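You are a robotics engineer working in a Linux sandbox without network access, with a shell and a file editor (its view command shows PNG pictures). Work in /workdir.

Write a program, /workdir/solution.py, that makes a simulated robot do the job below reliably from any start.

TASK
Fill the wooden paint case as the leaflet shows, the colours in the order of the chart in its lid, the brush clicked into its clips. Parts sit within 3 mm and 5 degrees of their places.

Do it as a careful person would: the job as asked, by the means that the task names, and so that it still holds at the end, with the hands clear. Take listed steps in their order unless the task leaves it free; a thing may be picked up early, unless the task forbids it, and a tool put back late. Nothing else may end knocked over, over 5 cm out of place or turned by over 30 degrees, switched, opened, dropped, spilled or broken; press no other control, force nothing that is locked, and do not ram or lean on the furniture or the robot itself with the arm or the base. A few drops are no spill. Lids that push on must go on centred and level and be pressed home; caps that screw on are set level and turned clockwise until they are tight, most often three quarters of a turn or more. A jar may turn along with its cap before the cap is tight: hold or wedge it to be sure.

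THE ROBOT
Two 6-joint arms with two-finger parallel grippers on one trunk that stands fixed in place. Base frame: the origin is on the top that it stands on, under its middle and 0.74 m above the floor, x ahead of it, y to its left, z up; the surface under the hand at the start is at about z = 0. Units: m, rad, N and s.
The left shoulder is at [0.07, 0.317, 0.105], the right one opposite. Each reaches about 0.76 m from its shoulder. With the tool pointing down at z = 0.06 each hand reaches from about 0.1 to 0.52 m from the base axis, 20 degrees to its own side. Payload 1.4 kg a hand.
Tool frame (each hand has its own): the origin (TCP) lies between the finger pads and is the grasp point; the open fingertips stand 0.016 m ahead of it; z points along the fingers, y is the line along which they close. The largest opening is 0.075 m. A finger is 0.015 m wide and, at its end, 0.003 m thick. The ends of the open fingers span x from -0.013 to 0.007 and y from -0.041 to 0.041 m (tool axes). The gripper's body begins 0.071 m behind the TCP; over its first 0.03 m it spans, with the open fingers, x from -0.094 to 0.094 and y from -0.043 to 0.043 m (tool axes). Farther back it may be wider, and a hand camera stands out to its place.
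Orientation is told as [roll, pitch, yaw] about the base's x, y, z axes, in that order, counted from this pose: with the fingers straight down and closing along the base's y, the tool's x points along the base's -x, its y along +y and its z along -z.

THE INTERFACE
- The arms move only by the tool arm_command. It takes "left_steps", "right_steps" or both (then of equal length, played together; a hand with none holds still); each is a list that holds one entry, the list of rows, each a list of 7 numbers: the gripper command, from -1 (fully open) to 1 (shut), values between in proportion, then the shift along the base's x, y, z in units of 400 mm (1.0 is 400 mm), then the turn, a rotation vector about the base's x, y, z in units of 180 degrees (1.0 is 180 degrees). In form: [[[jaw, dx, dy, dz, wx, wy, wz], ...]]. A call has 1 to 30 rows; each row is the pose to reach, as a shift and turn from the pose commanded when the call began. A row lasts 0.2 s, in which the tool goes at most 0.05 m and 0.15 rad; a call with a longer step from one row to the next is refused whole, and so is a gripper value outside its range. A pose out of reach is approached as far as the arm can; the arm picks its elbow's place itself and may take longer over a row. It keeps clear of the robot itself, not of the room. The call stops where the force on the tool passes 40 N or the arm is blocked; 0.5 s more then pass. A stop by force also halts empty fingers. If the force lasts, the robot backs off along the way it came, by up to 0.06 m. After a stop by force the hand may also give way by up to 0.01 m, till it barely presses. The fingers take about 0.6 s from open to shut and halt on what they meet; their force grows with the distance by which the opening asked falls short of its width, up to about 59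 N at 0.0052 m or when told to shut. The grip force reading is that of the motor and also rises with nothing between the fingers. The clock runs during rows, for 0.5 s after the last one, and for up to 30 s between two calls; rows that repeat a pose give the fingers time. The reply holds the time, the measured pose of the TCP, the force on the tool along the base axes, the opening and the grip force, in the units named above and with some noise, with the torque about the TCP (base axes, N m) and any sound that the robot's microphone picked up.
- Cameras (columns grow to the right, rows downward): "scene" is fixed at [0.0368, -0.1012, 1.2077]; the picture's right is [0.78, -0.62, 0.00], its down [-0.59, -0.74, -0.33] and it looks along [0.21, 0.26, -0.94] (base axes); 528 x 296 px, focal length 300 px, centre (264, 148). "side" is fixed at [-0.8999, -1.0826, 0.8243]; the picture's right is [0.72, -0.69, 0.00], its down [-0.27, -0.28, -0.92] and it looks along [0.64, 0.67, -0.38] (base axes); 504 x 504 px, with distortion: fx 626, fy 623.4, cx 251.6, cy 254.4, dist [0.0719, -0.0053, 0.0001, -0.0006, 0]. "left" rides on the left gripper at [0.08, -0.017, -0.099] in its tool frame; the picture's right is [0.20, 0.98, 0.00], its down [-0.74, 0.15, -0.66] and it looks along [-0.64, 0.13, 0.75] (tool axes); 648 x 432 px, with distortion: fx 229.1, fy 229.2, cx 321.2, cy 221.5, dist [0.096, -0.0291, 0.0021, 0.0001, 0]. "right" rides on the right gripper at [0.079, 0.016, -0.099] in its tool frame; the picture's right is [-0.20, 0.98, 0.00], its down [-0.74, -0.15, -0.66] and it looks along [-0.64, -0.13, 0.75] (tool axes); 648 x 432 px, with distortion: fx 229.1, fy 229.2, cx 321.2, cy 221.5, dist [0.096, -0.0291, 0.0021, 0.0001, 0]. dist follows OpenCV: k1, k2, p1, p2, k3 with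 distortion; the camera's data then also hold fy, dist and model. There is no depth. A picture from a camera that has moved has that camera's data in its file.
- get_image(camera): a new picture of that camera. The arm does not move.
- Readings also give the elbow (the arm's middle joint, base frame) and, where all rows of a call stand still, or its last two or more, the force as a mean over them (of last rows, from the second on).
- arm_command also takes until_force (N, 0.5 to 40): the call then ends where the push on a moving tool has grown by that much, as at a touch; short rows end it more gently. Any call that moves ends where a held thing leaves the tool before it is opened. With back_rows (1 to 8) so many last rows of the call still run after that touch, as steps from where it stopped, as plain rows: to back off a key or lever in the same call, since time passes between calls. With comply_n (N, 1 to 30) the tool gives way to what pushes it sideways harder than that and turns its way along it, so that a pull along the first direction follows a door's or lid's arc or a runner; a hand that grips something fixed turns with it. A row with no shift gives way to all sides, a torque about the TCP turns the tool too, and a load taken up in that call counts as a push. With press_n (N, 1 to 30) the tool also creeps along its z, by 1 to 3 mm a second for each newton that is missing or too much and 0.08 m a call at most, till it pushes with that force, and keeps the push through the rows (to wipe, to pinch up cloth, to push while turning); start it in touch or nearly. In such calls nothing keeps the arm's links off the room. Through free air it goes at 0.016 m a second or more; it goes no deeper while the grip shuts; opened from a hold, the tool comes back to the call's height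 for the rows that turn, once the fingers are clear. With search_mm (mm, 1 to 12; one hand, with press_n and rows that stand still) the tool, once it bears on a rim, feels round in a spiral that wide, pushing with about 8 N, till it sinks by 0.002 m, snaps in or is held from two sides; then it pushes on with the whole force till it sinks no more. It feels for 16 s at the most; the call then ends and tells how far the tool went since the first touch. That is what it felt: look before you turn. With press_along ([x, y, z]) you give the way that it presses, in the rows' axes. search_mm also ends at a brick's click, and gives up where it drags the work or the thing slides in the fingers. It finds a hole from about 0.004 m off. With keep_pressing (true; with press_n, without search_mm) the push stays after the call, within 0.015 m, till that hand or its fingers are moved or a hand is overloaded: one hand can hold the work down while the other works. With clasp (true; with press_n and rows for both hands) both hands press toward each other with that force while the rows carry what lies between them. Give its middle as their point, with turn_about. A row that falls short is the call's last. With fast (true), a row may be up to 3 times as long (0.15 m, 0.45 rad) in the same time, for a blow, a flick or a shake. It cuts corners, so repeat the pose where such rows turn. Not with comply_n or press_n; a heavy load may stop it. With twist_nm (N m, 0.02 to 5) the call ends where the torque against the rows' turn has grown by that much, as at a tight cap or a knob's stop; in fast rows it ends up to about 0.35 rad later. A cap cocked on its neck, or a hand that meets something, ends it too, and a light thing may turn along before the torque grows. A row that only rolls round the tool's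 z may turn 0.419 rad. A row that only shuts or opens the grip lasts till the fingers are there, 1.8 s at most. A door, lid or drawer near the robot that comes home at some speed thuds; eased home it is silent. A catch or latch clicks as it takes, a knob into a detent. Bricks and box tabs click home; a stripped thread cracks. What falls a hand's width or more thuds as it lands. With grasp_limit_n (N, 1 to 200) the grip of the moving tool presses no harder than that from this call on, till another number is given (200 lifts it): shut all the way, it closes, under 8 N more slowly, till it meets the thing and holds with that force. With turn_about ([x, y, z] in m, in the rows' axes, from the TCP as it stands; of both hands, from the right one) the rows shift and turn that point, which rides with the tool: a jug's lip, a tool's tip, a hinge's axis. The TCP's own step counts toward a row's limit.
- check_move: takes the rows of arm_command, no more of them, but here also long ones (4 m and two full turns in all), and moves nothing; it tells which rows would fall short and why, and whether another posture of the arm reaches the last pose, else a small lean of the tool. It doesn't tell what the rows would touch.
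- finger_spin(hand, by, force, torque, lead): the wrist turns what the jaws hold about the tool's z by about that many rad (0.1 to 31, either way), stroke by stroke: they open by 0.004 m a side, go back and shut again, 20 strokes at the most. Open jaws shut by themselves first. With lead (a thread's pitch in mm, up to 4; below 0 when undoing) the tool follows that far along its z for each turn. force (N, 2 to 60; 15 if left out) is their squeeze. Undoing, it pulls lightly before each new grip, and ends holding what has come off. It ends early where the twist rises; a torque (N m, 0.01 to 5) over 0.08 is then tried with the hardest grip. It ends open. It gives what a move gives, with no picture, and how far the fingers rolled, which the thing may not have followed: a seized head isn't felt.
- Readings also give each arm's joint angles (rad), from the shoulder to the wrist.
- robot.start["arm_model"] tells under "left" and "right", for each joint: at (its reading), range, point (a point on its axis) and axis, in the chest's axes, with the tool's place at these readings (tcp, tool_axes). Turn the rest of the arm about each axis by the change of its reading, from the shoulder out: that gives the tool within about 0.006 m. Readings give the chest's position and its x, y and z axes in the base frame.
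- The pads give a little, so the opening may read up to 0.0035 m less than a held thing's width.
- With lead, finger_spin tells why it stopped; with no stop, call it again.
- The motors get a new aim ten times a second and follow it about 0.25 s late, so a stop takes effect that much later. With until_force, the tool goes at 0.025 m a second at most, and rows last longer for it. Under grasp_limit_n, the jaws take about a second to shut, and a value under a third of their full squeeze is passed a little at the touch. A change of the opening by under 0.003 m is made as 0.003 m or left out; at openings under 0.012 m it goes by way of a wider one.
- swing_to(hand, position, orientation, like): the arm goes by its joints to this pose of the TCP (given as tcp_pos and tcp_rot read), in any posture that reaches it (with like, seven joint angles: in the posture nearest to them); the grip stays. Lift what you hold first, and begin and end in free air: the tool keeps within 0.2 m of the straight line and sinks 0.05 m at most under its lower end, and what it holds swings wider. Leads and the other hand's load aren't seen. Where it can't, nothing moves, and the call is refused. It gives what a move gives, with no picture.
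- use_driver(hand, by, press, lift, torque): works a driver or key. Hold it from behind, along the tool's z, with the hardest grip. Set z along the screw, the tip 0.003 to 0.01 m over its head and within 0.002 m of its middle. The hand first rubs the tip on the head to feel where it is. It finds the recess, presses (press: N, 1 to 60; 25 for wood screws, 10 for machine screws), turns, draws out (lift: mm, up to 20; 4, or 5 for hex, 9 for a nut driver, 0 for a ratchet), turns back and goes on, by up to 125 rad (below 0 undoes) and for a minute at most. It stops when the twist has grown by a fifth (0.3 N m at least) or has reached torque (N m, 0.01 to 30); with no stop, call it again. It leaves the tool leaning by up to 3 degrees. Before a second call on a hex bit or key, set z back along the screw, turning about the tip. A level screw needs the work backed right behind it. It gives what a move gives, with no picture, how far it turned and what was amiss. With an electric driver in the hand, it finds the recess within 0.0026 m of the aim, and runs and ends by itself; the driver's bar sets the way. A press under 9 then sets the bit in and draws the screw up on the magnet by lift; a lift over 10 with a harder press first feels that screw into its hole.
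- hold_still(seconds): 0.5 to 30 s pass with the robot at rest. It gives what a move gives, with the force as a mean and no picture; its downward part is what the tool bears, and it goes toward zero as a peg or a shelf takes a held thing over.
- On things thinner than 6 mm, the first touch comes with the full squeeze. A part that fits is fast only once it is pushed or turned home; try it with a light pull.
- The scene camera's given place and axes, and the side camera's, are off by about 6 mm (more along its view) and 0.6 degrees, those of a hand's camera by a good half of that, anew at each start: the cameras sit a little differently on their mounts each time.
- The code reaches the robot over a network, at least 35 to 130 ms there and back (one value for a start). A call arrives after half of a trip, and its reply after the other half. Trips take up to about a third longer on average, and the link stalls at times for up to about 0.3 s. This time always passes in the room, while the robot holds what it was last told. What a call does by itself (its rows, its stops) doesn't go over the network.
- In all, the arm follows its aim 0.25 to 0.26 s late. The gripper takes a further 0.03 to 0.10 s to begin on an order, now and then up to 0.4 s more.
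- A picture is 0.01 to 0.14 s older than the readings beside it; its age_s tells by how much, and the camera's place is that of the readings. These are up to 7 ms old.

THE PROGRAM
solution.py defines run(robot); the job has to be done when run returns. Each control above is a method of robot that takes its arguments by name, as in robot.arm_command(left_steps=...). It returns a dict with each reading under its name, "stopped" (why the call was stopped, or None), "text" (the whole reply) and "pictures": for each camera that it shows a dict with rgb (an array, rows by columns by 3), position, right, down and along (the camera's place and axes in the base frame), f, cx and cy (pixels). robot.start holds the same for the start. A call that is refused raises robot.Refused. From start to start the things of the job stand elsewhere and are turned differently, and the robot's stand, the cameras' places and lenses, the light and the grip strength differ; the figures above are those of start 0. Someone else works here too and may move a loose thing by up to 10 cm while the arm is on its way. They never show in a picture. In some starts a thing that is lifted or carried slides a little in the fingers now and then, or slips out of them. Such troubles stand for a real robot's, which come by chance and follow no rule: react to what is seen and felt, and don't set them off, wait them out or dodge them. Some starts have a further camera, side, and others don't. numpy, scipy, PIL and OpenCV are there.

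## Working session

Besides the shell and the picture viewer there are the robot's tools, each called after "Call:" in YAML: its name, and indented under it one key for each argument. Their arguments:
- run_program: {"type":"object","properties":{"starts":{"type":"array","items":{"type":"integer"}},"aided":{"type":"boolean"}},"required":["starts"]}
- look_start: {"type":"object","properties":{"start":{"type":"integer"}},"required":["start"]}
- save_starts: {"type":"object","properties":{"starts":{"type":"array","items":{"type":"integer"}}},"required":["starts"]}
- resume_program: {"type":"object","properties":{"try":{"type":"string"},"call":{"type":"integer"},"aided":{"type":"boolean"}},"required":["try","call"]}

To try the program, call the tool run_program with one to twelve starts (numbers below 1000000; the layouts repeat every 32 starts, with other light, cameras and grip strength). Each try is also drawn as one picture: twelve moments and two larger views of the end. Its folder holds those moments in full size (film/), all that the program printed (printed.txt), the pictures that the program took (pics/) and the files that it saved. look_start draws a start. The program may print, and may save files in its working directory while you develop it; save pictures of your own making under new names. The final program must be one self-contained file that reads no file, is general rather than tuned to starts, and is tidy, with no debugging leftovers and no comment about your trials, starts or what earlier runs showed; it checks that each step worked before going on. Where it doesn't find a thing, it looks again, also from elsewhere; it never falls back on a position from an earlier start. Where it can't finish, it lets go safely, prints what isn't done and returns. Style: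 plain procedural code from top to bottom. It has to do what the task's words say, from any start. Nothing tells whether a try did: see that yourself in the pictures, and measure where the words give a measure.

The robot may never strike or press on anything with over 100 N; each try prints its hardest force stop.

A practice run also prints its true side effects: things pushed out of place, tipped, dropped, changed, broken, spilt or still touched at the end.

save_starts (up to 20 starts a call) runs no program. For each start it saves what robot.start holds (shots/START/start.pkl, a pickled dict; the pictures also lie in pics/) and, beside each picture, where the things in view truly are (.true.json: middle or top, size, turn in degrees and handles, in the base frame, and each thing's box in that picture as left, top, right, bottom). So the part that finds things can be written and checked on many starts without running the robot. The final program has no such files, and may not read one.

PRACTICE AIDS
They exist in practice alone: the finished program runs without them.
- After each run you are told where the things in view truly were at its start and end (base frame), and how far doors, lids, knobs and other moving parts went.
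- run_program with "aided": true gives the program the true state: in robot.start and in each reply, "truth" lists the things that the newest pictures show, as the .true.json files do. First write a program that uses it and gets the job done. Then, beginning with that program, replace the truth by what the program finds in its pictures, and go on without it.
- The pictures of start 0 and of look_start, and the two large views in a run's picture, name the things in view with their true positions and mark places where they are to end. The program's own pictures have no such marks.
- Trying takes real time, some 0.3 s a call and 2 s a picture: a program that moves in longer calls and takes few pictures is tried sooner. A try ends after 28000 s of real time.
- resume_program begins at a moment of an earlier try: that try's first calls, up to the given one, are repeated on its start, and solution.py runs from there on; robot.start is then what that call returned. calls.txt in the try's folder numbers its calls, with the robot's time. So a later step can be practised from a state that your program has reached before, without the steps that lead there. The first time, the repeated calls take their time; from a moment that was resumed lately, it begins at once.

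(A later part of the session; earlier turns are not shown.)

```bash
cd /workdir; cat src/i_plan.py src/c_grips.py
```

```text
# ---------------------------------------------------------------- planning how a part gets to its place

HOVER = .035
PICK_GAP, PLACE_GAP, SLACK = .008, .002, .002
CASE_PLAY = .042  # how far the case may end from where it stood
LIFTS = np.array([0, .01, .022, HOVER])
HOME, AGAINST, DIPPED, READY, ABOVE = range(5)


def seat(kind, parent, place, leads, tilt, dip, ready, turn=0):
    """The ways into a place in the parent (mm, degrees), each as the poses from HOME to ABOVE and one for drawing back.

    The places have hardly any play. So a part comes down short of its place with its leading end
    tilted in, slides on until that end meets the wall, and levels out along that wall.
    """
    stages = np.array([[.5, 0, 0], [1.5, dip, 1], [-3, dip, 1], [-3, ready, 1], [-3, HOVER / MM, 1], [0, 25, 0]])
    stages = shift(stages[:, 0] * MM * (tilt > 0), 0, stages[:, 1] * MM) @ spin(1, stages[:, 2] * tilt * DEG)
    home = flat(place[0] * MM, place[1] * MM, 0, place[2] * MM)
    return Bag(parent=parent, home=home @ spin(2, turn * DEG), leads=np.repeat(leads, len(TURNS[kind])) * DEG,
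               paths=np.array([home @ spin(2, lead * DEG) @ stages @ spin(2, (turn - lead) * DEG) @ same
                               for lead in leads for same in TURNS[kind]]))


SEATS = {'insert': seat('insert', 'case', (-32.3, 0, 6.5), [180], 1, 12, 25),
         **{name: seat('pan', 'insert', (x, y, 4), (90, 270), 8, 3.7, 12) for name, (x, y) in zip(CHART, WELLS)},
         'first dipper': seat('dipper', 'case', (110, 46, 7.6), (0, 90, 180, 270), 11, 11.3, 19),
         'second dipper': seat('dipper', 'case', (110, -2, 7.6), (0, 90, 180, 270), 11, 11.3, 19),
         'eraser': seat('eraser', 'case', (110, -50, 7.6), (0, 180), 8, 9.4, 18),
         'brush': seat('brush', 'insert', (0, 0, 28), [0], 0, 6, 11, turn=180)}


def strain(arm, tools, widths, blocks, slack=0.):
    """Cost of each series of tool poses: it rises near obstacles and joint limits, and is infinite beyond them."""
    widths = np.broadcast_to(widths, tools.shape[:-3])
    cost = np.zeros(widths.shape)
    for stage in np.moveaxis(tools, -3, 0):
        live = np.isfinite(cost)
        q = readings_for(arm, stage[live])
        room, margin = clearance(arm, q, widths[live], blocks), np.minimum(q - LOWER, UPPER - q).min(-1)
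        here = 3 * np.exp(-np.maximum(room, -slack) / .002) + 3 * np.exp(-np.abs(margin) / .04) + np.abs(q[:, 4])
        cost[live] = np.maximum(cost[live], np.where((room > -slack) & (margin > .02 * (not slack)), here, np.inf))
    return cost


def ways_out(tools):
    """Straight up, or back along the fingers."""
    return np.stack([np.broadcast_to([0., 0., 1.], tools.shape[:-2] + (3,)), -tools[..., :3, 2]])


def pick_costs(arm, thing, poses, grips, blocks):
    """Costs of picking the part up, by way out, pose, turn and grip; and the tool poses."""
    tools = poses[:, None, None] @ TURNS[thing.kind][:, None] @ grips['pose']
    series = along(ways_out(tools)[..., None, :], LIFTS[:, None]) @ tools[..., None, :, :]
    return strain(arm, series, grips['width'] + PICK_GAP, blocks) + grips['cost'], tools


def put_costs(arm, paths, grips, blocks, slack=0.):
    """Costs of following each path with each grip."""
    return strain(arm, paths[:, None] @ grips['pose'][:, None], grips['width'] + PLACE_GAP, blocks, slack)


def seat_paths(thing):
    place = SEATS[thing.name]
    return world.things[place.parent].pose @ place.paths


def seat_costs(arm, thing):
    return put_costs(arm, seat_paths(thing), GRIPS[thing.kind], obstacles(arm, [thing.name])).min(0)


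def free_spots(thing):
    """Paths down to some free spots of the table, and what it costs to take the part on from each to its seat."""
    reach = np.min([norm(CELLS - arm.base[:3, 3]) for arm in world.arms], 0)
    cells = RANDOM.permutation(CELLS[(reach > .17) & (reach < .45) & (CELLS[:, 0] > .12) & (np.abs(CELLS[:, 1]) < .5)])
    yaws = np.arange(0, {'dipper': 1, 'brush': 360}.get(thing.kind, 180), 30) * DEG
    poses = flat(cells[:, :1], cells[:, 1:2], yaws, .004 * (thing.kind == 'brush'))
    points = apply(poses, surface_points(thing.kind))
    blocks = standing([thing.name]) + [block((-160, 160), (-135, 0), (0, 30), pose=world.things['case'].pose)]
    room = distances(np.concatenate([points, 0 * points[..., :1]], -1), blocks)
    poses = poses.reshape(-1, 4, 4)[np.argsort(-room.ravel(), kind='stable')[:min((room > .012).sum(), 20 * len(yaws))]]
    onward = 40 + 100 * norm((poses - seat_paths(thing)[0, HOME])[:, :2, 3])
    for arm in world.arms:
        to_seat = seat_costs(arm, thing)
        useful = np.argsort(to_seat + GRIPS[thing.kind]['cost'])[:min(8, np.isfinite(to_seat).sum())]
        if len(useful) and len(poses):
            cost = pick_costs(arm, thing, poses, GRIPS[thing.kind][useful], obstacles(arm, [thing.name]))[0]
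            onward = np.minimum(onward, (cost + to_seat[useful]).min((0, 2, 3)))
    return shift(0, 0, LIFTS) @ poses[:, None], onward


def best_pick(thing, grips, later_costs):
    """The cheapest way to pick the part up, given what it costs to go on with each grip; None if there is none."""
    best = None
    for arm in world.arms:
        pose = settled(thing.pose)
        cost, tools = pick_costs(arm, thing, pose[None], grips, obstacles(arm, [thing.name]))
        for hold in thing.holds_tried:
            cost += 1.5 * np.exp(-((grips['pose'] - hold)[:, :3, :3] ** 2).sum((1, 2)) / .1)
        least = cost.min((0, 1, 2))
        useful = np.argsort(least)[:min(30, np.isfinite(least).sum())]
        if len(useful):
            cost = cost[..., useful] + later_costs(arm, useful)
            way, _, turn, k = np.unravel_index(cost.argmin(), cost.shape)
            if cost.min() < (best.cost if best else np.inf):
                tool = tools[0, turn, useful[k]]
                best = Bag(arm=arm, cost=cost.min(), hold=inv(pose) @ tool, grip=grips[useful[k]], way=ways_out(tool)[way])
    return best


def plan_pick(thing, direct=True):
    """Take the part straight to its seat if that is easy enough, or else to a spot where it can be gripped anew."""
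    if thing.fallen:
        pick = best_pick(thing, fallen_grips(thing), lambda arm, useful: 0)
        return pick and Bag(**vars(pick), spots=free_spots(thing))
    grips = GRIPS[thing.kind]
    pick = best_pick(thing, grips, lambda arm, useful: seat_costs(arm, thing)[useful]) if direct else None
    if pick:
        pick.spots = None
        if pick.cost < 7:
            return pick
    paths, onward = free_spots(thing)

    def by_spot(arm, useful):
        put = put_costs(arm, (paths[:, None] @ TURNS[thing.kind][:, None]).reshape(-1, len(LIFTS), 4, 4), grips[useful],
                        obstacles(arm, [thing.name]))
        return (put + np.repeat(onward, len(TURNS[thing.kind]))[:, None]).min(0, initial=np.inf) + 3

    detour = best_pick(thing, grips, by_spot)
    if not pick and not detour and thing.kind in SMALL:
        grips = rough_grips(thing.kind)
        detour = best_pick(thing, grips, by_spot)
    if detour and (not pick or detour.cost < pick.cost):
        pick, pick.spots = detour, (paths, onward)
    return pick


# ---------------------------------------------------------------- ways to hold the parts

TIP = np.array([[7, 0, 16], [-5, 0, 16], [-17, 0, 0]]) * MM
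LEANS = np.array([0, 8, -8, 16, -16, 24, -24, 32, -32, 40, -40, 48, -48]) * DEG
GRIP = np.dtype([('pose', float, (4, 4)), ('width', float), ('cost', float)])


def lean_cost(lean):
    """Leaning makes a grip less sure, most of all toward the camera, which then sees the work edge-on."""
    return (lean / (30 * DEG)) ** 2 * np.where(lean < 0, 1.3, 1)


def grips_at(x, lowest, width, yaws, cost=0.):
    """Grips round the point x on a part's axis, leaning about the closing line (mm)."""
    grips = []
    for yaw, lean in grid(np.array(yaws) * DEG, LEANS):
        T = spin(2, yaw) @ spin(1, lean) @ DOWN
        pad = apply(T, [[0, 0, 12 * MM]])[0]
        pose = shift(x * MM - pad[0], -pad[1], lowest * MM - apply(T, TIP)[:, 2].min()) @ T
        grips.append((pose, width * MM, cost + lean_cost(lean)))
    return grips


def rough_grips(kind):
    """Grips from any side that hold a part just well enough to set it down elsewhere."""
    _, half, rounding = BLOCKS[kind][0]
    yaw, lean, roll = grid(np.arange(0, 1 if rounding else 180, 15), np.arange(-48, 61, 12), np.arange(-24, 25, 6)).T * DEG
    T = spin(2, yaw) @ spin(0, roll) @ spin(1, lean) @ DOWN
    s, c = np.abs(np.sin(yaw)) + 1e-9, np.abs(np.cos(yaw)) + 1e-9
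    width = 2 * np.min([half[0] * s + half[1] * c, (half[0] + .012 * c) / s, (half[1] + .012 * s) / c], 0)
    width = width * np.cos(roll) + .008 * np.abs(np.sin(roll))
    rise = (width + .008) / 2 * np.abs(np.sin(roll))
    height = np.maximum(.001 + rise, 2 * half[2] - .012 - rise)
    pad = apply(T, [[0, 0, .012]])[:, 0]
    grips = np.zeros(len(T), GRIP)
    grips['pose'] = shift(-pad[:, 0], -pad[:, 1], height - apply(T, TIP)[..., 2].min(1)) @ T
    grips['width'], grips['cost'] = width, (lean / .5) ** 2 + (roll / .15) ** 2 + 6 * s * c
    return grips[height + rise < 2 * half[2] - .004]


GRIPS = {kind: np.array(grips, GRIP) for kind, grips in {
    'pan': grips_at(0, 8.5, 36, [0]) + grips_at(0, 9.2, 24, [90], .7),
    'insert': grips_at(30, 14, 15, (0, 180), .7) + grips_at(30, 14, 16, (90, 270)),
    'dipper': grips_at(0, 20, 40, [0]),
    'eraser': grips_at(0, 16, 14, [0]) + grips_at(0, 16, 40, [90], 2.5),
    'brush': grips_at(0, -7, 8, [0], 1.5) + grips_at(0, -7, 8, [180]) + grips_at(0, -3.2, 8, (0, 180), 4),
}.items()}
# The turns that leave a part looking the same, and how hard it is held (N).
HALF_TURNS = spin(2, np.array([0, np.pi]))
TURNS = {'pan': HALF_TURNS, 'insert': HALF_TURNS, 'eraser': HALF_TURNS,
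         'dipper': spin(2, np.arange(0, 360, 15) * DEG), 'brush': spin(0, LEANS[:11])}
SQUEEZE = {'pan': 35, 'insert': 35, 'dipper': 15, 'eraser': 15, 'brush': 40}

SMALL = ('pan', 'dipper', 'eraser')


def grounded(kind, turned):
    """A small part in these orientations, with its middle over the origin and its lowest point on the table."""
    points = apply(turned, surface_points(kind))
    middle = points.mean(-2)
    return shift(-middle[..., 0], -middle[..., 1], -points[..., 2].min(-1)) @ turned


def tipped(kind, in_hand):
    """The orientations that a held part takes as the tool leans, and what is left to do if it is let go in them.

    It topples onto the face that its middle is over. From a side it takes one more turn, from upside down two.
    """
    turned = spin(1, LEANS) @ DOWN @ in_hand[..., None, :, :]
    up = turned[..., 2, :3] / BLOCKS[kind][0][1]
    if kind == 'dipper':
        up = np.stack([norm(up[..., :2]), 0 * up[..., 0], up[..., 2]], -1)
    turns = np.where(np.abs(up).argmax(-1) < 2, 1, 2 * (up[..., 2] < 0) * (kind != 'eraser'))
    _, second, first = np.moveaxis(np.sort(np.abs(up)), -1, 0)
    return turned, 15 * turns + 14 * (second / first) ** 2 + lean_cost(LEANS) + 6 * (LEANS > .6)


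def fallen_grips(thing):
    """Grips round the middle of a part that has fallen over, across whichever of its faces stand upright."""
    middle, half, _ = BLOCKS[thing.kind][0]
    middle = (thing.pose @ middle)[:3, 3]
    lowest = apply(thing.pose, surface_points(thing.kind))[:, 2].min()
    lines = zip(thing.pose[:3, :3].T, 2 * half)
    if thing.kind == 'dipper':
        across = np.cross(thing.pose[:3, 2], [0, 0, 1]) + [1e-6, 0, 0]
        lines = [(across / norm(across), 2 * half[0])]
    grips = []
    for line, width in lines:
        for y, lean in [(sign * line, lean) for sign in (1, -1) for lean in LEANS if abs(line[2]) < .6]:
            T = spin(2, np.arctan2(-y[0], y[1])) @ spin(0, np.arcsin(y[2])) @ spin(1, lean) @ DOWN
            T = shift(*middle - apply(T, [[0, 0, 12 * MM]])[0]) @ T
            hold = inv(thing.pose) @ shift(0, 0, max(0, lowest + 3 * MM - apply(T, TIP)[:, 2].min())) @ T
            grips.append((hold, width, .6 * (lean_cost(lean) + tipped(thing.kind, inv(hold))[1].min())))
    return np.array(grips, GRIP)
```

```bash
cd /workdir; cat src/h_survey.py
```

```text
# ---------------------------------------------------------------- looking over the table

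CELLS = grid(np.arange(.02, .8, .035), np.arange(-.84, .85, .035), [.01])


def look(arm):
    return as_view(world.robot.get_image(camera=arm.name)['pictures'][arm.name], arm)


def by_ferrule(view, pose):
    """The brush's outline says little about its place lengthwise; the step from green to gold does."""
    x, eye = np.arange(-5, 88.), (inv(pose) @ view.pose)[:3, 3]
    points = apply(pose @ spin(0, np.arctan2(-eye[1], eye[2])), grid(x, [-1.5, 0, 1.5], [3.3]) * MM)
    red, green, _ = np.log(sample(view.rgb, project(view, points)) + 8).T
    warm = np.where(in_sight(view, points), np.clip(red - green, -.2, .2), np.nan).reshape(-1, 3).mean(1)
    step = np.nan_to_num(np.convolve(warm, np.repeat([.1, -.1], 10), 'valid'))
    offset = x[step.argmax() + 10] - 41.1
    return pose @ shift(offset * MM * (step.max() > .25 and abs(offset) > 2.5), 0, 0)


def measure(view, thing, pose, spread):
    """Fit a thing that is thought to be at this pose; None if too little of it is in sight."""
    if thing.kind == 'brush':
        pose = by_ferrule(view, pose)
    edges = edges_of(thing.kind, inv(view.pose) @ pose, thing.fallen, thing.name == 'white')
    for pan in [pan for pan in contents() if pan.kind == 'pan' and thing.kind == 'insert']:
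        home = SEATS[pan.name].home
        own = edges_of('pan', inv(view.pose) @ pose @ home, white=pan.name == 'white')
        covered = (np.abs(edges[:, :2] - home[:2, 3]) < [.014, .02]).all(1)
        edges = np.vstack([edges[~covered], moved_edges(home, own[own[:, 2] > 14 * MM][::3])])
    blocks = standing(skip=[thing.name]) + placed(thing.kind, pose)
    seen = in_sight(view, apply(pose, edges[:, :3]), blocks, thing.held and thing.kind in SMALL)
    if seen.sum() < 16:
        return None
    fit = fit_edges(view, inv(view.pose) @ pose, edges[seen], spread)
    fit.view, fit.share, fit.place = view, seen.mean(), view.pose @ fit.pose
    return fit


def missing():
    return [thing for thing in world.things.values() if thing.pose is None and thing.kind in SUPPORT and not thing.fallen]


def find_thing(thing, views):
    """Search for a thing by its colours, and make sure of it by its edges."""
    for height in (.017, .004) if thing.kind == 'brush' else (0,):
        pose, score = search(thing, views, shift(0, 0, height))
        if score < .75:
            continue
        if thing.kind == 'leaflet':
            return pose
        nearest = sorted(views, key=lambda view: norm((view.pose - pose)[:3, 3]))[:7]
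        fits = [measure(view, thing, pose, spread_of(4, 1.5, .5, 4)) for view in nearest]
        fits = [fit for fit in fits if fit and fit.share > .3 and fit.support > SUPPORT[thing.kind]]
        if fits:
            return level(max(fits, key=lambda fit: fit.share * fit.support).place, height)
    return None


def find_pans(views):
    """Give the colours that are missing to the pans that stand where nothing is known to be."""
    pans = [pan for view in views for pan in view.pans if abs((view.pose @ pan.seen)[2, 3]) < .009]
    pans.sort(key=lambda pan: norm(pan.seen[:3, 3]) / pan.support)
    groups = []
    for pan in pans:
        pose = level(pan.view.pose @ pan.seen)
        near = [group for group in groups if norm((group.pose - pose)[:2, 3]) < .022]
        if near:
            near[0].misfits.append(pan.misfit)
        elif vacant(pose[None], None)[0]:
            groups.append(Bag(pose=pose, misfits=[pan.misfit]))
    wanted = [k for k, name in enumerate(CHART) if world.things[name].pose is None and not world.things[name].fallen]
    if groups and wanted:
        misfit = np.array([np.median(group.misfits, 0) for group in groups])
        cost = (misfit - .8 * misfit.min(1, keepdims=True) + [[1 / len(group.misfits)] for group in groups])[:, wanted]
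        for i, j in zip(*linear_sum_assignment(np.minimum(cost, 4))):
            if cost[i, j] < 4:
                world.things[list(CHART)[wanted[j]]].pose = groups[i].pose


def identify(views):
    for view in views:
        if not hasattr(view, 'pans'):
            view.pans = loose_pans(view)
    for thing in missing():
        pose = None if thing.kind == 'pan' else find_thing(thing, views)
        if pose is not None:
            thing.pose = pose if thing.last is None else thing.last
            set_pose(thing, pose)
            if thing.kind == 'brush' and pose[2, 3] > .01:
                world.things['rest'].pose = level(pose)
    find_pans(views)


def look_further(arms, views, weights):
    """Take one more picture, of the wanted part of the table that these views show worst."""
    if views:
        weights = weights * (1 - .7 * sight_quality(np.array([v.pose for v in views]), CELLS, tall_blocks())).prod(0)
    outlooks = [outlook for arm in arms for outlook in best_outlooks(arm, CELLS, weights)]
    for _, arm, q in sorted(outlooks, key=lambda outlook: -outlook[0]):
        try:
            travel(arm, q, None if arm.held else FULL_OPEN)
        except Trouble:
            continue
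        views.append(look(arm))
        return


def within_reach(arms):
    """Weights for the table's cells: things lie mostly in front of the arms."""
    distance = np.min([norm(CELLS - arm.base[:3, 3]) for arm in arms], 0)
    on_table = (CELLS[:, :2] @ WALL_NORMALS < world.table_reach).all(1)
    return on_table * np.clip((.74 - distance) / .2, 0, 1) * np.clip((.82 - np.abs(CELLS[:, 1])) / .3, 0, 1)


def calibrate_on_colours():
    """First calibration: the fingers show how each camera sits, and pans of one colour are the same pan."""
    for view in world.views:
        fit = fit_edges(view, inv(true_mount(view.arm)), finger_edges(view.width), spread_of(3, 3, .25, .25))
        if fit.support > .6:
            world.sightings.append(Bag(**vars(fit), view=view, body=None))
    world.leniency = 3e4
    calibrate(3)
    for view in world.views:
        view.mask = open_area(view)
        view.pans = loose_pans(view)
    for k, name in enumerate(CHART):
        pans = [pan for view in world.views for pan in view.pans if pan.misfit.argmin() == k]
        if len(pans) > 1:
            poses = np.array([pan.view.pose @ pan.seen for pan in pans])
            apart = norm(poses[:, None, :2, 3] - poses[:, :2, 3])
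            middle = np.minimum(apart, .08).sum(1).argmin()
            body = Bag(pose=level(poses[middle]), error=np.zeros(6))
            for pan, pose, distance in zip(pans, poses, apart[middle]):
                if distance < .08:
                    seen = pan.seen @ spin(2, np.pi * (np.cos(heading(pose) - heading(body.pose)) < 0))
                    fit = fit_edges(pan.view, seen, edges_of('pan', seen, white=name == 'white'), spread_of(1, 6, 3, 3))
                    world.sightings.append(Bag(**vars(fit), view=pan.view, body=body))
    world.leniency = 3e4
    calibrate(12)


def contents():
    return [thing for thing in world.things.values() if thing.done]


def set_pose(thing, pose):
    """The case and what sits in it move as one."""
    group = [world.things['case']] + contents()
    change = pose @ inv(thing.pose)
    for other in group if any(thing is member for member in group) else [thing]:
        other.pose = change @ other.pose


def lose(thing):
    thing.last = thing.last if thing.pose is None else thing.pose
    thing.pose, thing.body, thing.done = None, None, False


def add_sightings(view, spread):
    """Note where this view shows the things that stand on the table; returns those that should be in it but are not."""
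    gone = []
    for thing in world.things.values():
        if thing.kind in SUPPORT and thing.pose is not None and not thing.done and not thing.held:
            far = norm((view.pose - thing.pose)[:3, 3])
            if thing.body is None and thing.kind in ('case', 'insert', 'pan') and abs(thing.pose[2, 3]) < .004:
                thing.body = Bag(pose=level(thing.pose), error=np.zeros(6))
            fit = far < .55 and measure(view, thing, thing.body.pose if thing.body else thing.pose, spread)
            if fit and thing.body and fit.support > .6 and fit.share > .3:
                world.sightings.append(Bag(**vars(fit), body=thing.body))
            elif fit and fit.support < .7 * SUPPORT[thing.kind] and fit.share > .7 and far < .26:
                gone.append(thing)
    return gone


def recalibrate(rounds):
    calibrate(rounds)
    for thing in world.things.values():
        if thing.body:
            set_pose(thing, thing.body.pose)


def calibrate_on_things():
    """Second calibration, on every thing that has been found in every picture that shows it."""
    world.sightings, world.leniency = [s for s in world.sightings if not s.body], 300
    for thing in world.things.values():
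        thing.body = None
    for view in world.views:
        add_sightings(view, spread_of(2, 2, .7, 2))
    recalibrate(6)


def learn_from(view):
    """Refine the calibration on a picture taken at work, and notice things that have been moved."""
    for thing in world.things.values():
        if thing.body and norm((thing.pose - thing.body.pose)[:2, 3]) > .005:
            thing.body = None
    for old in world.views:
        old.rgb = old.mask = old.labels = None
    world.views.append(view)
    gone = add_sightings(view, spread_of(3, 3, .7, 2))
    if len(world.views) > 60:
        old = world.views.pop(30)
        world.sightings = [s for s in world.sightings if s.view is not old]
    world.leniency = 100
    recalibrate(3)
    view.pose = true_tool(view.arm, view.q) @ true_mount(view.arm)
    for thing in gone:
        lose(thing)
    if gone:
        identify([view])


def survey():
    """Calibrate the arms and find all things."""
    for arm in world.arms:
        views = []
        for _ in range(9):
            look_further([arm], views, within_reach([arm]) * (CELLS[:, 1] * arm.side > -.2))
            world.views += views[-1:]
    calibrate_on_colours()
    for view in world.views:
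        extend_table(view)
    leaflet = world.things['leaflet']
    for attempt in range(10):
        for name in CHART:
            world.things[name].pose = None
        identify(world.views)
        if leaflet.pose is None:
            leaflet.pose = find_thing(leaflet, world.views)
        world.surveyed = world.things['case'].pose is not None and (leaflet.pose is not None or attempt > 3)
        calibrate_on_things()
        if world.surveyed and not missing():
            break
        look_further(world.arms, world.views, within_reach(world.arms))


def around(pose, radius=.1):
    return np.exp(-(norm(CELLS - pose[:3, 3]) / radius) ** 2)
```

```bash
cd /workdir; cat src/d_move.py src/b_shapes.py; cat dbg.py t8.py
```

```text
# ---------------------------------------------------------------- moving

world = Bag()


class Trouble(Exception):
    """A step did not go as planned."""


def read_tool(reply, name):
    turn = Rotation.from_euler('xyz', reply[name + '_tcp_rot']).as_rotvec()
    return motion(np.r_[reply[name + '_tcp_pos'], turn]) @ DOWN


def note(reply):
    world.heard += str(reply.get('heard', ''))
    for arm in world.arms:
        q = joints_for(arm.base, read_tool(reply, arm.name))
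        arm.way = np.clip(arm.way + (q[0] - arm.q[0]) / (.1 * DEG), -1, 1)
        arm.q, arm.width = q, reply[arm.name + '_grip_width']
        arm.force = np.array(reply[arm.name + '_contact_force'])
    return reply


def swing(arm, q):
    """Go a short way by the joints; this also sets the commanded posture afresh."""
    T = links(arm.base, q)[-1]
    angles = Rotation.from_matrix((T @ DOWN)[:3, :3]).as_euler('xyz')
    note(world.robot.swing_to(hand=arm.name, position=T[:3, 3].tolist(), orientation=angles.tolist()))
    arm.aim = q


def play(arm, postures, opening=None, **options):
    """Command these postures, a row each."""
    if opening is not None:
        arm.opening = float(np.clip(opening, 0, FULL_OPEN))
    for k in range(0, len(postures), 30):
        part = np.array(postures[k:k + 30])
        start, tools = links(arm.base, arm.aim)[-1], links(arm.base, part)[-1]
        rows = np.c_[np.full(len(part), 1 - 2 * arm.opening / FULL_OPEN), (tools - start)[:, :3, 3] / .4,
                     twist(tools @ inv(start))[:, 3:] / np.pi]
        reply = note(world.robot.arm_command(**{arm.name + '_steps': [rows.tolist()]}, **options))
        for step in np.diff(np.vstack([arm.aim, part]), axis=0):
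            arm.drag = np.clip(arm.drag + step, -FRICTION, FRICTION)
        arm.aim = part[-1]
        fell_short = 'out of reach' in reply['text']
        if reply['stopped'] or fell_short:
            arm.aim, arm.astray = arm.q, True
            arm.caution += .004 * ("robot's body" in reply['text'])
            if arm.held and 'left the tool' in str(reply['stopped']):
                arm.width = 0.
            raise Trouble(f"the {arm.name} arm {reply['stopped'] or 'fell short'}")
    return reply


def eased(arm, a, b, pace=.04):
    """Postures from a to b that start and end gently, at most pace metres a row."""
    tools = links(arm.base, np.linspace(a, b, 21))[-1]
    steps = twist(inv(tools[:-1]) @ tools[1:])
    rows = int(20 * max(norm(steps[:, :3]).max() / pace, norm(steps[:, 3:]).max() / (3.3 * pace)) * np.pi / 2) + 1
    return list(a + (b - a) * (.5 - .5 * np.cos(np.linspace(0, np.pi, rows + 1)[1:, None])))


def standing(skip=()):
    """Blocks of the robot's stand and of all things whose places are known."""
    return BLOCKS['stand'] + [b for name, thing in world.things.items() if name not in skip and thing.pose is not None
                              for b in placed(thing.kind, thing.pose)]


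def obstacles(arm, skip=()):
    """What an arm has to keep clear of while the other one is folded aside."""
    other = shift(.05, -.29 * arm.side, 0)
    walls = [block((0, 400), (-2000, 2000), (0, 2000), pose=spin(2, angle) @ shift(distance, 0, 0))
             for angle, distance in zip(WALL_ANGLES, world.table_reach)]
    return standing(skip) + walls + [block((-65, 65), (-65, 65), (0, 480), 65, other),
                                            block((-130, 130), (-130, 130), (200, 520), 130, other)]


WALL_ANGLES = np.arange(-60, 31, 7.5) * DEG
WALL_NORMALS = np.array([np.cos(WALL_ANGLES), np.sin(WALL_ANGLES)])
JOINT_WEIGHTS = np.array([1, 1, .8, .5, .5, .25])


def waypoints(arm, ends, count):
    """Random postures: some with the tool drawn up or back from either end, the others raised anywhere in between."""
    tools = links(arm.base, ends)[-1][np.arange(count // 2) % 2]
    size, back = RANDOM.uniform(.01, .18, (len(tools), 1)), RANDOM.uniform(0, 1, (len(tools), 1))
    jolt = size * RANDOM.normal(size=(len(tools), 6)) * [.3, .3, .2, 1.5, 1.5, 2.5]
    drawn = joints_for(arm.base, along((1 - back) * [0, 0, 1] - back * tools[:, :3, 2], size) @ tools @ motion(jolt))
    share, spread = np.clip(RANDOM.uniform(-.7, 1.7, (count, 1)), 0, 1), RANDOM.uniform(.05, .9, (count, 1))
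    raised = ends[0] + share * (ends[1] - ends[0])
    raised += spread * (RANDOM.normal(size=(count, 6)) * [.3, .3, .3, .3, .2, .5] + [0, -.8, 0, 0, 0, 0])
    return np.clip(np.vstack([drawn, raised]), LOWER + .03, UPPER - .03)


def route(arm, goal, room):
    """Postures that lead to the goal in straight legs; room(q) tells the clearance. None if no way is found."""
    ends = np.array([np.clip(arm.aim, LOWER, UPPER), goal])
    end_room = np.minimum(room(ends), .015) - .002

    def lack(q):
        away = norm((q[:, None] - ends) * JOINT_WEIGHTS)
        return np.minimum(wanted, (end_room + .04 * away).min(1)) - room(q)

    for count, wanted in ((0, .015), (100, .015), (200, .011), (300, .007)):
        nodes = waypoints(arm, ends, count) if count else ends[:0]
        nodes = np.vstack([ends, nodes[lack(nodes) < 0]])
        spots = nodes * JOINT_WEIGHTS
        legs = spots - spots[:, None]
        cost, checked = norm(legs) ** 1.3 + .15, np.eye(len(nodes), dtype=bool)
        for _ in range(1 + count):
            length, before = dijkstra(cost, indices=1, return_predecessors=True)
            if np.isinf(length[0]):
                break
            path = [0]
            while path[-1] != 1:
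                path.append(before[path[-1]])
            for i, j in zip(path, path[1:]):
                if not checked[i, j]:
                    q = np.linspace(nodes[i], nodes[j], 3 + int(norm(legs[i, j]) / .02))[1:-1]
                    lacking = lack(q)
                    if lacking.max() > 0:
                        # Other legs that pass close by the same spot will be blocked as well.
                        to_spot = q[lacking.argmax()] * JOINT_WEIGHTS - spots[:, None]
                        share = np.clip((to_spot * legs).sum(2) / (norm(legs) ** 2 + 1e-9), 0, 1)
                        radius = min(.01 + 4 * min(lacking.max(), .04), .4 * norm(to_spot[:2]).min() + 1e-4)
                        cost[(norm(to_spot - share[..., None] * legs) < radius) & ~checked] = np.inf
                        break
                    checked[i, j] = checked[j, i] = True
            else:
                return list(nodes[path[1:]])
    return None


def room_for(arm, floor=.035):
    """Clearance for travel. Until the tall things are known, the hand keeps high and near its base."""
    blocks = obstacles(arm, skip=[arm.held and arm.held.name])
    load = apply(arm.held.in_hand, surface_points(arm.held.kind)) if arm.held else None
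    case = world.things['case']
    if world.surveyed and case.pose is not None or not floor:
        return lambda q: clearance(arm, q, arm.width, blocks, load, floor)
    if case.last is not None:
        blocks = blocks + placed('case', case.last)
    return lambda q: np.minimum(clearance(arm, q, arm.width, blocks, load, floor=.175),
                                .37 - norm((links(arm.base, q)[-1] - arm.base)[:, :2, 3]))


def note_sag(arm, weight):
    """At rest in free air, learn how far the joints stand off their command, friction aside."""
    arm.sag = arm.sag + weight * (np.clip(arm.aim - arm.q - arm.drag, -.03, .03) - arm.sag)


def park(arm):
    if not arm.parked:
        travel(arm, np.array([1.1 * arm.side, -.42, 1.72, 1.45, 0, 0]))
        arm.parked = True


def travel(arm, goal, opening=None):
    if arm.parked:
        for other in world.arms:
            park(other)
    path = route(arm, goal, room_for(arm))
    if path is None:
        raise Trouble(f'no free way for the {arm.name} arm')
    arm.parked = False
    play(arm, [q for a, b in zip([arm.aim] + path, path) for q in eased(arm, a, b)] + path[-1:], opening)
    note_sag(arm, .8)


def wake_up(robot):
    """Set up the arms, raise them clear of everything on the table and fold them aside."""
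    world.robot, world.arms, world.heard = robot, [], ''
    for name, side in (('left', 1), ('right', -1)):
        mount = inv(read_tool(robot.start, name)) @ camera_pose(robot.start['pictures'][name])
        world.arms.append(Bag(name=name, side=side, base=shift(.06, .3 * side, 0), mount=mount, cal=np.zeros(30), way=0,
                              q=np.zeros(6), sag=np.zeros(6), drag=np.zeros(6), opening=FULL_OPEN,
                              held=None, parked=False, astray=False, caution=0.))
    note(robot.start)
    for arm in world.arms:
        swing(arm, np.clip(arm.q - [0, .42, 0, 0, 0, 0], LOWER + .05, UPPER - .05))
    for arm in world.arms:
        park(arm)


# ---------------------------------------------------------------- shapes for keeping clear (mm)

def block(x, y, z, rounding=0, pose=np.eye(4)):
    """A box given by its three ranges, with its upright edges rounded."""
    span = np.array([x, y, z]) * MM
    return pose @ shift(*span.mean(1)), np.ptp(span, axis=1) / 2, rounding * MM


LID = shift(0, 76 * MM, 28 * MM) @ spin(0, -15 * DEG)
SHEET = spin(1, 30 * DEG)
BLOCKS = {
    'case': [block((-148, 148), (-76, -70), (0, 26)), block((-148, 148), (70, 78), (0, 28)),
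             block((-148, -142), (-76, 76), (0, 26)), block((142, 148), (-76, 76), (0, 26)),
             block((78, 148), (-76, 76), (0, 20)), block((-148, 148), (-76, 76), (0, 6.5)),
             block((-148, 148), (20, 24), (0, 153), pose=LID),
             block((-148, 148), (0, 24), (0, 6), pose=LID), block((-148, 148), (0, 24), (146, 153), pose=LID),
             block((-148, -142), (0, 24), (0, 153), pose=LID), block((142, 148), (0, 24), (0, 153), pose=LID)],
    'insert': [block((-109.4, 109.4), (-69.4, 69.4), (0, 10)),
               block((-38, -22), (-7.5, 7.5), (10, 31)), block((22, 38), (-7.5, 7.5), (10, 31))],
    'pan': [block((-12, 12), (-18, 18), (0, 16))],
    'dipper': [block((-20, 20), (-20, 20), (0, 34), 20)],
    'eraser': [block((-20, 20), (-7, 7), (0, 26))],
    'brush': [block((-85, 85), (-4, 4), (-4, 4))],
    'rest': [block((-38, 38), (-15, 15), (0, 6)), block((-37, -26), (-15, 15), (0, 16)),
             block((26, 37), (-15, 15), (0, 16))],
    'leaflet': [block((-3, 60), (-215, 215), (0, 340), pose=SHEET), block((50, 200), (-215, 215), (0, 90)),
                block((100, 200), (-215, 215), (0, 180))],
    'stand': [block((-55, 55), (-55, 55), (0, 60), 55), block((-35, 35), (-35, 35), (0, 900), 35),
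              block((15, 105), (195, 405), (0, 12)), block((15, 105), (-405, -195), (0, 12)),
              block((15, 105), (255, 345), (0, 140), 45), block((15, 105), (-345, -255), (0, 140), 45)],
}

FINGER = np.array([[x, y, -h, .3 + .035 * (h + 16)]
                   for h in (-16, -12, -8, -4, 0, 6, 12, 20, 29, 38, 46, 52, 62)
                   for x in np.linspace(np.interp(h, [-16, 0, 20, 37, 46, 52], [-5, -17, -32, -47, -62, -96]),
                                        np.interp(h, [-16, 20, 55], [7.3, 8, 11]), 4)
                   for y in (0, np.interp(h, [-16, 12, 38, 50], [2.6, 7, 17.4, 21]))]) * MM
PALM = np.array([[x, y, -77, 10] for x in (-87, -67, -47, -26, -5) for y in (-36, -12, 12, 36)]
                + [[-78, y, -98, 20] for y in (-12, 12)] + [[-44, 0, -h, 34] for h in (108, 130, 152, 174, 196)]) * MM
CAMERA_BALLS = np.array([[86, -17, -107, 18]] + [[x, -x / 5, x / 9 - 119, 10] for x in range(-6, 75, 13)]) * MM
LINK_BALLS = {1: np.array([[0, 0, z, 52] for z in (125, 170, 215, 264)]) * MM,
              2: np.array([[x, 0, 60, 46] for x in (40, 80, 120, 160, 200, 245)]) * MM,
              3: np.array([[0, 0, -74, 40], [62, 0, -74, 43], [55, 0, -25, 38]]) * MM}


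def finger_points(width):
    finger = FINGER + np.multiply.outer(width, [[0, .5, 0, 0]])
    return np.concatenate([finger * [1, -1, 1, 1], finger], -2)


def surface_points(kind):
    points = []
    for pose, half, rounding in BLOCKS[kind]:
        p = grid(*[np.linspace(-h, h, 2 + int(h / .011)) for h in half])
        if rounding:
            p[:, :2] *= np.minimum(1, rounding / (norm(p[:, :2]) + 1e-9))[:, None]
        points.append(apply(pose, p))
    return np.vstack(points)


def placed(kind, pose):
    return [(pose @ T, half, rounding) for T, half, rounding in BLOCKS[kind]]


def distances(balls, blocks, horizon=.03):
    """Least distance of each set of balls (x, y, z, radius) from the blocks, up to a horizon."""
    every = balls.reshape(-1, 4)
    x, y, z, radius = np.ascontiguousarray(every.T)
    least = np.full(len(every), horizon)
    for pose, half, rounding in blocks:
        extent = np.abs(pose[:3, :3]) @ half + horizon
        near = np.flatnonzero(np.abs(x - pose[0, 3]) - radius < extent[0])
        near = near[(np.abs(y[near] - pose[1, 3]) - radius[near] < extent[1])
                    & (z[near] - pose[2, 3] - radius[near] < extent[2])]
        d = np.abs((every[near, :3] - pose[:3, 3]) @ pose[:3, :3]) - half + [rounding, rounding, 0]
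        side = np.hypot(np.maximum(d[:, 0], 0), np.maximum(d[:, 1], 0)) + np.minimum(d[:, :2].max(1), 0) - rounding
        gap = np.hypot(np.maximum(side, 0), np.maximum(d[:, 2], 0)) + np.minimum(np.maximum(side, d[:, 2]), 0)
        least[near] = np.minimum(least[near], gap - radius[near])
    return least.reshape(balls.shape[:-1]).min(-1)


def arm_balls(arm, q, width, load=None):
    """Balls that cover the links, the hand, and the fingers with the points of their load."""
    frames = links(true_base(arm), q + joint_errors(arm.cal, gravity(q), arm.way))

    def carried(frame, balls):
        centres = apply(frame, balls[..., :3])
        return np.concatenate([centres, np.broadcast_to(balls[..., 3:], centres.shape[:-1] + (1,))], -1)

    hand = np.vstack([PALM, CAMERA_BALLS * [1, arm.side, 1, 1]])
    tips = carried(frames[-1], finger_points(width))
    if load is not None:
        tips = np.concatenate([tips, carried(frames[-1], np.c_[load, np.zeros(len(load))])], -2)
    return np.concatenate([carried(frames[k], b) for k, b in LINK_BALLS.items()], -2), carried(frames[-1], hand), tips


BASES = [block((12, 108), (y - 118, y + 118), (0, 64)) for y in (-300, 300)]


def own_room(arm, body, hand, tips):
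    """How far the hand is from where the robot refuses to move it: near its bases, its shoulder and its upper arm."""
    outer = np.concatenate([hand, tips[:, ::5]], -2)
    room = distances(outer, BASES, .06)
    outer[:, len(PALM):hand.shape[1], 3] -= .016
    shoulder = norm(outer[..., :3] - arm.base[:3, 3] - [0, 0, .114]) - .081
    upper_arm = norm(outer[:, None, :, :3] - body[:, :4, None, :3]).min(1) - .06
    return np.minimum(room, (np.minimum(shoulder, upper_arm) - outer[..., 3]).min(1)) - arm.caution


def clearance(arm, q, width, blocks, load=None, floor=0.):
    """Room that is left at each posture; negative if it collides or passes a joint limit."""
    room, width = np.full(len(q), -1.), np.broadcast_to(width, len(q))
    valid = np.flatnonzero(((q >= LOWER) & (q <= UPPER)).all(-1))
    for k in range(0, len(valid), 500):
        part = valid[k:k + 500]
        body, hand, tips = arm_balls(arm, q[part], width[part], load)
        balls = np.concatenate([body, hand, tips], -2)
        room[part] = np.minimum.reduce([distances(balls, blocks), own_room(arm, body, hand, tips),
                                        (balls[:, 4:, 2] - balls[:, 4:, 3]).min(-1) - floor])
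    return room

import pickle,time
np.set_printoptions(precision=1,suppress=True,linewidth=170,legacy='1.25')
TRUE={};CALLS=[0];LOG=[];FITS=[];TAG=[''];LAST=[0];JL=[];SEEN=set()
CAP=[1150]
def say(*a):open('log.txt','a').write(' '.join(str(x) for x in a)+'\n')
class Enough(BaseException):pass
class Spy:
    def __init__(s,r):s.r=r;s.start=r.start;s.Refused=r.Refused;s.keep(r.start);s.clock=0
    def keep(s,rep):
        for t in rep.get('truth') or []:TRUE[t['name']]=t
    def __getattr__(s,n):
        def f(**k):
            if CALLS[0]>CAP[0]:raise Enough()
            rep=getattr(s.r,n)(**k);CALLS[0]+=1;s.keep(rep);s.clock=rep.get('clock',s.clock)
            odd=[l for l in rep.get('text','').split('\n') if n!='get_image' and not l.startswith(('left_','right_','clock','chest','left joints allow','right joints allow','stops so far')) and l.strip()]+[k for k in rep if k not in SEEN and not SEEN.add(k) and CALLS[0]>3 and k!='taken' and 'mean' not in k and 'allow' not in k]
            if rep.get('stopped') or odd:say('   !!',CALLS[0],str(rep.get('stopped'))[:70],str(odd)[:200])
            return rep
        return f
def tname(t):return {'case':'wooden paint case','insert':'white pan insert'}.get(t.name,t.name+' paint pan')
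def tpose(t):
    x=TRUE.get(tname(t));return None if x is None else flat(*x['centre'][:2],x['yaw']*DEG,x['centre'][2]-{'case':.013,'insert':.0155,'pan':.008}[t.kind])
def mmdeg(T):return twist(T)*np.r_[[1e3]*3,[1/DEG]*3]
def slim(v):
    w=Bag(**{k:x for k,x in vars(v).items() if k not in('pans','to_edge','edge_pixels')});w.hand=v.arm.name;w.arm=None
    w.rgb=cv2.imencode('.jpg',v.rgb.astype(np.uint8),[1,97,cv2.IMWRITE_JPEG_SAMPLING_FACTOR,cv2.IMWRITE_JPEG_SAMPLING_FACTOR_444])[1];w.mask=cv2.imencode('.png',v.mask)[1];w.labels=None;return w
def save(tag,pix=False):
    d=dict(vars(world));d['robot']=None;R=[(v,v.rgb,v.mask,v.labels) for v in world.views]
    for v,r,m,l in R:
        if pix and r is not None:v.rgb=r.astype(np.uint8)
        else:v.rgb=v.mask=v.labels=None
    pickle.dump((d,TRUE),open(tag+'.pkl','wb'))
    for v,r,m,l in R:v.rgb,v.mask,v.labels=r,m,l
def report():
    P=[(t,tpose(t)) for t in world.things.values() if t.pose is not None and tpose(t) is not None]
    if len(P)>3:
        A=np.array([T[:2,3] for t,T in P]);B=np.array([t.pose[:2,3] for t,T in P]);ok=norm(A-B)<.04
        a,b=(A-A[ok].mean(0))@[1,1j],(B-B[ok].mean(0))@[1,1j];ang=np.angle((b*a.conj())[ok].sum());e=np.abs(a*np.exp(1j*ang)-b)*1e3
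        say('  err median',np.median(e).round(1),'bad',[(t.name,x.round(1)) for (t,T),x in zip(P,e) if x>2.5])
    say('  views',len(world.views),'missing',[t.name for t in world.things.values() if t.pose is None],'clock',world.robot.clock,'calls',CALLS[0],'cpu',round(time.process_time()),'MB',__import__('resource').getrusage(0).ru_maxrss//1024)
def wrap(name):
    def deco(g):
        f=globals()[name];globals()[name]=lambda *a,**k:g(f,*a,**k)
    return deco
@wrap('measure')
def _(f,view,thing,pose,spread):
    r=f(view,thing,pose,spread)
    if TAG[0]:
        if LAST[0] is not view:LAST[0]=view;FITS.append((slim(view),TAG[0],CALLS[0],[]))
        FITS[-1][3].append((thing.name,thing.kind+'!'*bool(thing.fallen),inv(view.pose)@pose,r and r.pose,r and r.support,r and r.share));thing.dbg=r and (round(r.support,2),round(r.share,2))
    return r
@wrap('play')
def _(f,arm,*a,**k):
    r=f(arm,*a,**k);JL.append((CALLS[0],arm.name,arm.aim,arm.q,arm.force,np.array(r[arm.name+'_ft_torque']),arm.width));return r
def rel(t):
    H=world.things[SEATS[t.name].parent].pose@SEATS[t.name].home
    return min((mmdeg(inv(H)@t.pose@S) for S in TURNS[t.kind]),key=lambda x:norm(x[3:]))
def f1(x):return '['+' '.join('%.1f'%v for v in x)+']'
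@wrap('look_at_load')
def _(f,arm):
    t=arm.held;old=t.gripped;v=f(arm);F=FITS[-1][3]
    say('   c%d load'%CALLS[0],[x[4] and round(x[4],2) for x in F[:2]],'SLID'*(old is not t.gripped),f1(mmdeg(t.in_hand@inv(old))),'w%.1f'%(arm.width*1e3),'F',f1(arm.force));return v
@wrap('locate')
def _(f,view,thing,*a):
    old=thing.pose;r=f(view,thing,*a);h=view.arm.held
    say('   c%d loc'%CALLS[0],thing.name,getattr(thing,'dbg',0),f1(mmdeg(inv(old)@thing.pose)) if r else 'FAILED','rel '+f1(rel(h)) if h else '');return r
@wrap('lose')
def _(f,t):say('   LOST',t.name,getattr(t,'dbg',0));f(t)
@wrap('plan_pick')
def _(f,t,*a,**k):
    TAG[0]=t.name;t0=time.process_time();p=f(t,*a,**k)
    say(t.name,'call',CALLS[0],p and (p.arm.name,round(p.cost,1),'w',round(p.grip['width']*1e3),'lean',round(np.arcsin((t.pose@p.hold)[2,0])/DEG),'FALLEN'*bool(t.fallen),'via spot' if p.spots else ''),'%.1fs'%(time.process_time()-t0));return p
@wrap('off_seat')
def _(f,t,pose):
    r=f(t,pose)
    if t.held:say('   c%d IN'%CALLS[0],t.name,f1([r[0]*1e3,r[1]*1e3,r[2]/DEG]),'ok' if r[0]<.007 and r[1]<.0043 else 'MISSED')
    return r
@wrap('click_in')
def _(f,arm,tools):r=f(arm,tools);say('   c%d CLICK'%CALLS[0],r);return r
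@wrap('put_in')
def _(f,arm):
    r=f(arm)
    if not r:say('   NO WAY IN')
    return r
@wrap('seek')
def _(f,t):say('   SEEK',t.name,CALLS[0]);TAG[0]='seek';f(t);say('   found',t.pose is not None)
@wrap('slide_case')
def _(f,goal):
    c=world.things['case'];say('SLIDE',CALLS[0],f1(mmdeg(inv(c.pose)@goal)),[t.name for t in in_the_way(goal)]);f(goal);say('   slid',f1(mmdeg(inv(goal)@c.pose)))
@wrap('better_case_pose')
def _(f,t):t0=time.process_time();r=f(t);say('   better case pose',r is not None,'%.1fs'%(time.process_time()-t0));return r
@wrap('check_seat')
def _(f,view,t):
    f(view,t);par=world.things[SEATS[t.name].parent];F=[x for x in FITS[-1][3] if x[0]==t.name and x[3] is not None][-2:]
    say('   c%d seat'%CALLS[0],t.name,t.done,*['%.2f/%.2f %s'%(x[4],x[5],f1(mmdeg(inv(x[2])@x[3])[:5])) for x in F],
        'TRUE '+f1(mmdeg(inv(tpose(par)@SEATS[t.name].home)@tpose(t))[:3]) if tpose(t) is not None and tpose(par) is not None else '')
@wrap('survey')
def _(f):f();report();save('survey',True)
def print(*a):say('PRINT',CALLS[0],*a)
@wrap('run')
def _(f,robot):
    try:f(Spy(robot));report()
    except Enough:say('CAP');report()
    except Exception:
        import traceback;say('CRASH',traceback.format_exc())
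    finally:finish();save('end')
def finish():
    pickle.dump(FITS,open('fits.pkl','wb'));pickle.dump(JL,open('joints.pkl','wb'));say('DONE',len(contents()),[n for n in SEATS if not world.things[n].done])
def truly(t):
    x=TRUE.get(tname(t));c=tpose(world.things['case'])
    return '' if x is None else 'true %s tilt %s in case frame %s'%(x['centre'],x.get('tilt'),f1(apply(inv(c),[x['centre']])[0]*1e3) if c is not None else '')
@wrap('search_fallen')
def _(f,t,views):
    t0=time.process_time();P,sc=f(t,views);tag='fallen%d'%CALLS[0];save(tag);pickle.dump((t.name,[slim(v) for v in views],P,sc),open(tag+'v.pkl','wb'))
    say('   c%d FALLEN'%CALLS[0],t.name,round(sc,2),P is not None and (f1(P[:3,3]*1e3),'up',f1(P[2,:3])),'last',f1(t.last[:3,3]*1e3),truly(t),'%.1fs'%(time.process_time()-t0));return P,sc
@wrap('carry_on')
def _(f,t):
    if not any(a.held for a in world.arms):save('at%d'%CALLS[0])
    f(t)
@wrap('slide_in')
def _(f,arm,tools,lead):
    n=len(JL);f(arm,tools,lead);say('   pecks',[f1((true_tool(arm,j[3])-tools[DIPPED])[:3,3]*1e3) for j in JL[n:]])
@wrap('set_down')
def _(f,arm,spots):t=arm.held;f(arm,spots);say('   c%d DOWN'%CALLS[0],t.name,t.fallen,truly(t))
def resume(robot,f):
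    d,T=pickle.load(open(f,'rb'));vars(world).update(d);TRUE.update(T);world.robot=Spy(robot)
    world.heard='';world.case_shift=getattr(world,'case_shift',np.zeros(3));note(robot.start)

DROPTEST={19: [-0.2344, 0.4145, 1.5182], 4: [0.5859, -0.3339, 1.5259], 22: [0.2899, -0.2689, 1.2099]}
MODE=[None];DROPPED=set()
PLAN={'orange':'table','red':'table','pink':'table','first dipper':'table','second dipper':'table','eraser':'table','green':'case','gold':'case'}
ORDER=['insert','yellow','orange','red','pink','first dipper','second dipper','eraser','green','gold']
@wrap('wake_up')
def _(f,robot):
    for s,p in DROPTEST.items():
        if norm(np.array(p)-robot.start['pictures']['scene']['position'])<.001:MODE[0]=s;say('DROPTEST',s)
    if MODE[0]:
        keep={n:SEATS[n] for n in ORDER};SEATS.clear();SEATS.update(keep);CAP[0]=1250
    f(robot)
@wrap('put_in')
def _(f,arm):
    t=arm.held
    if MODE[0] and t.name in PLAN and t.name not in DROPPED:
        DROPPED.add(t.name);R=np.random.default_rng(MODE[0]*100+len(DROPPED))
        base=tool_now(arm) if PLAN[t.name]=='table' else seat_paths(t)[held_costs(arm,seat_paths(t)).argmin(),ABOVE]@inv(t.in_hand)
        T=shift(*R.normal(size=(2,300))*.02,R.uniform(.0,.07,300))@base@spin(1,R.uniform(-1,1,300))
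        q=readings_for(arm,T);ok=(room_for(arm)(q)>.008)&(tilt_of(T@t.in_hand)>(.5 if PLAN[t.name]=='table' else 0))
        if ok.any():
            travel(arm,q[ok][0]);say('DROP',t.name,CALLS[0],f1((tool_now(arm)@t.in_hand)[:3,3]*1e3));set_jaws(arm,arm.width+.015);arm.width=0
            raise Trouble('dropped on purpose')
    return f(arm)
```

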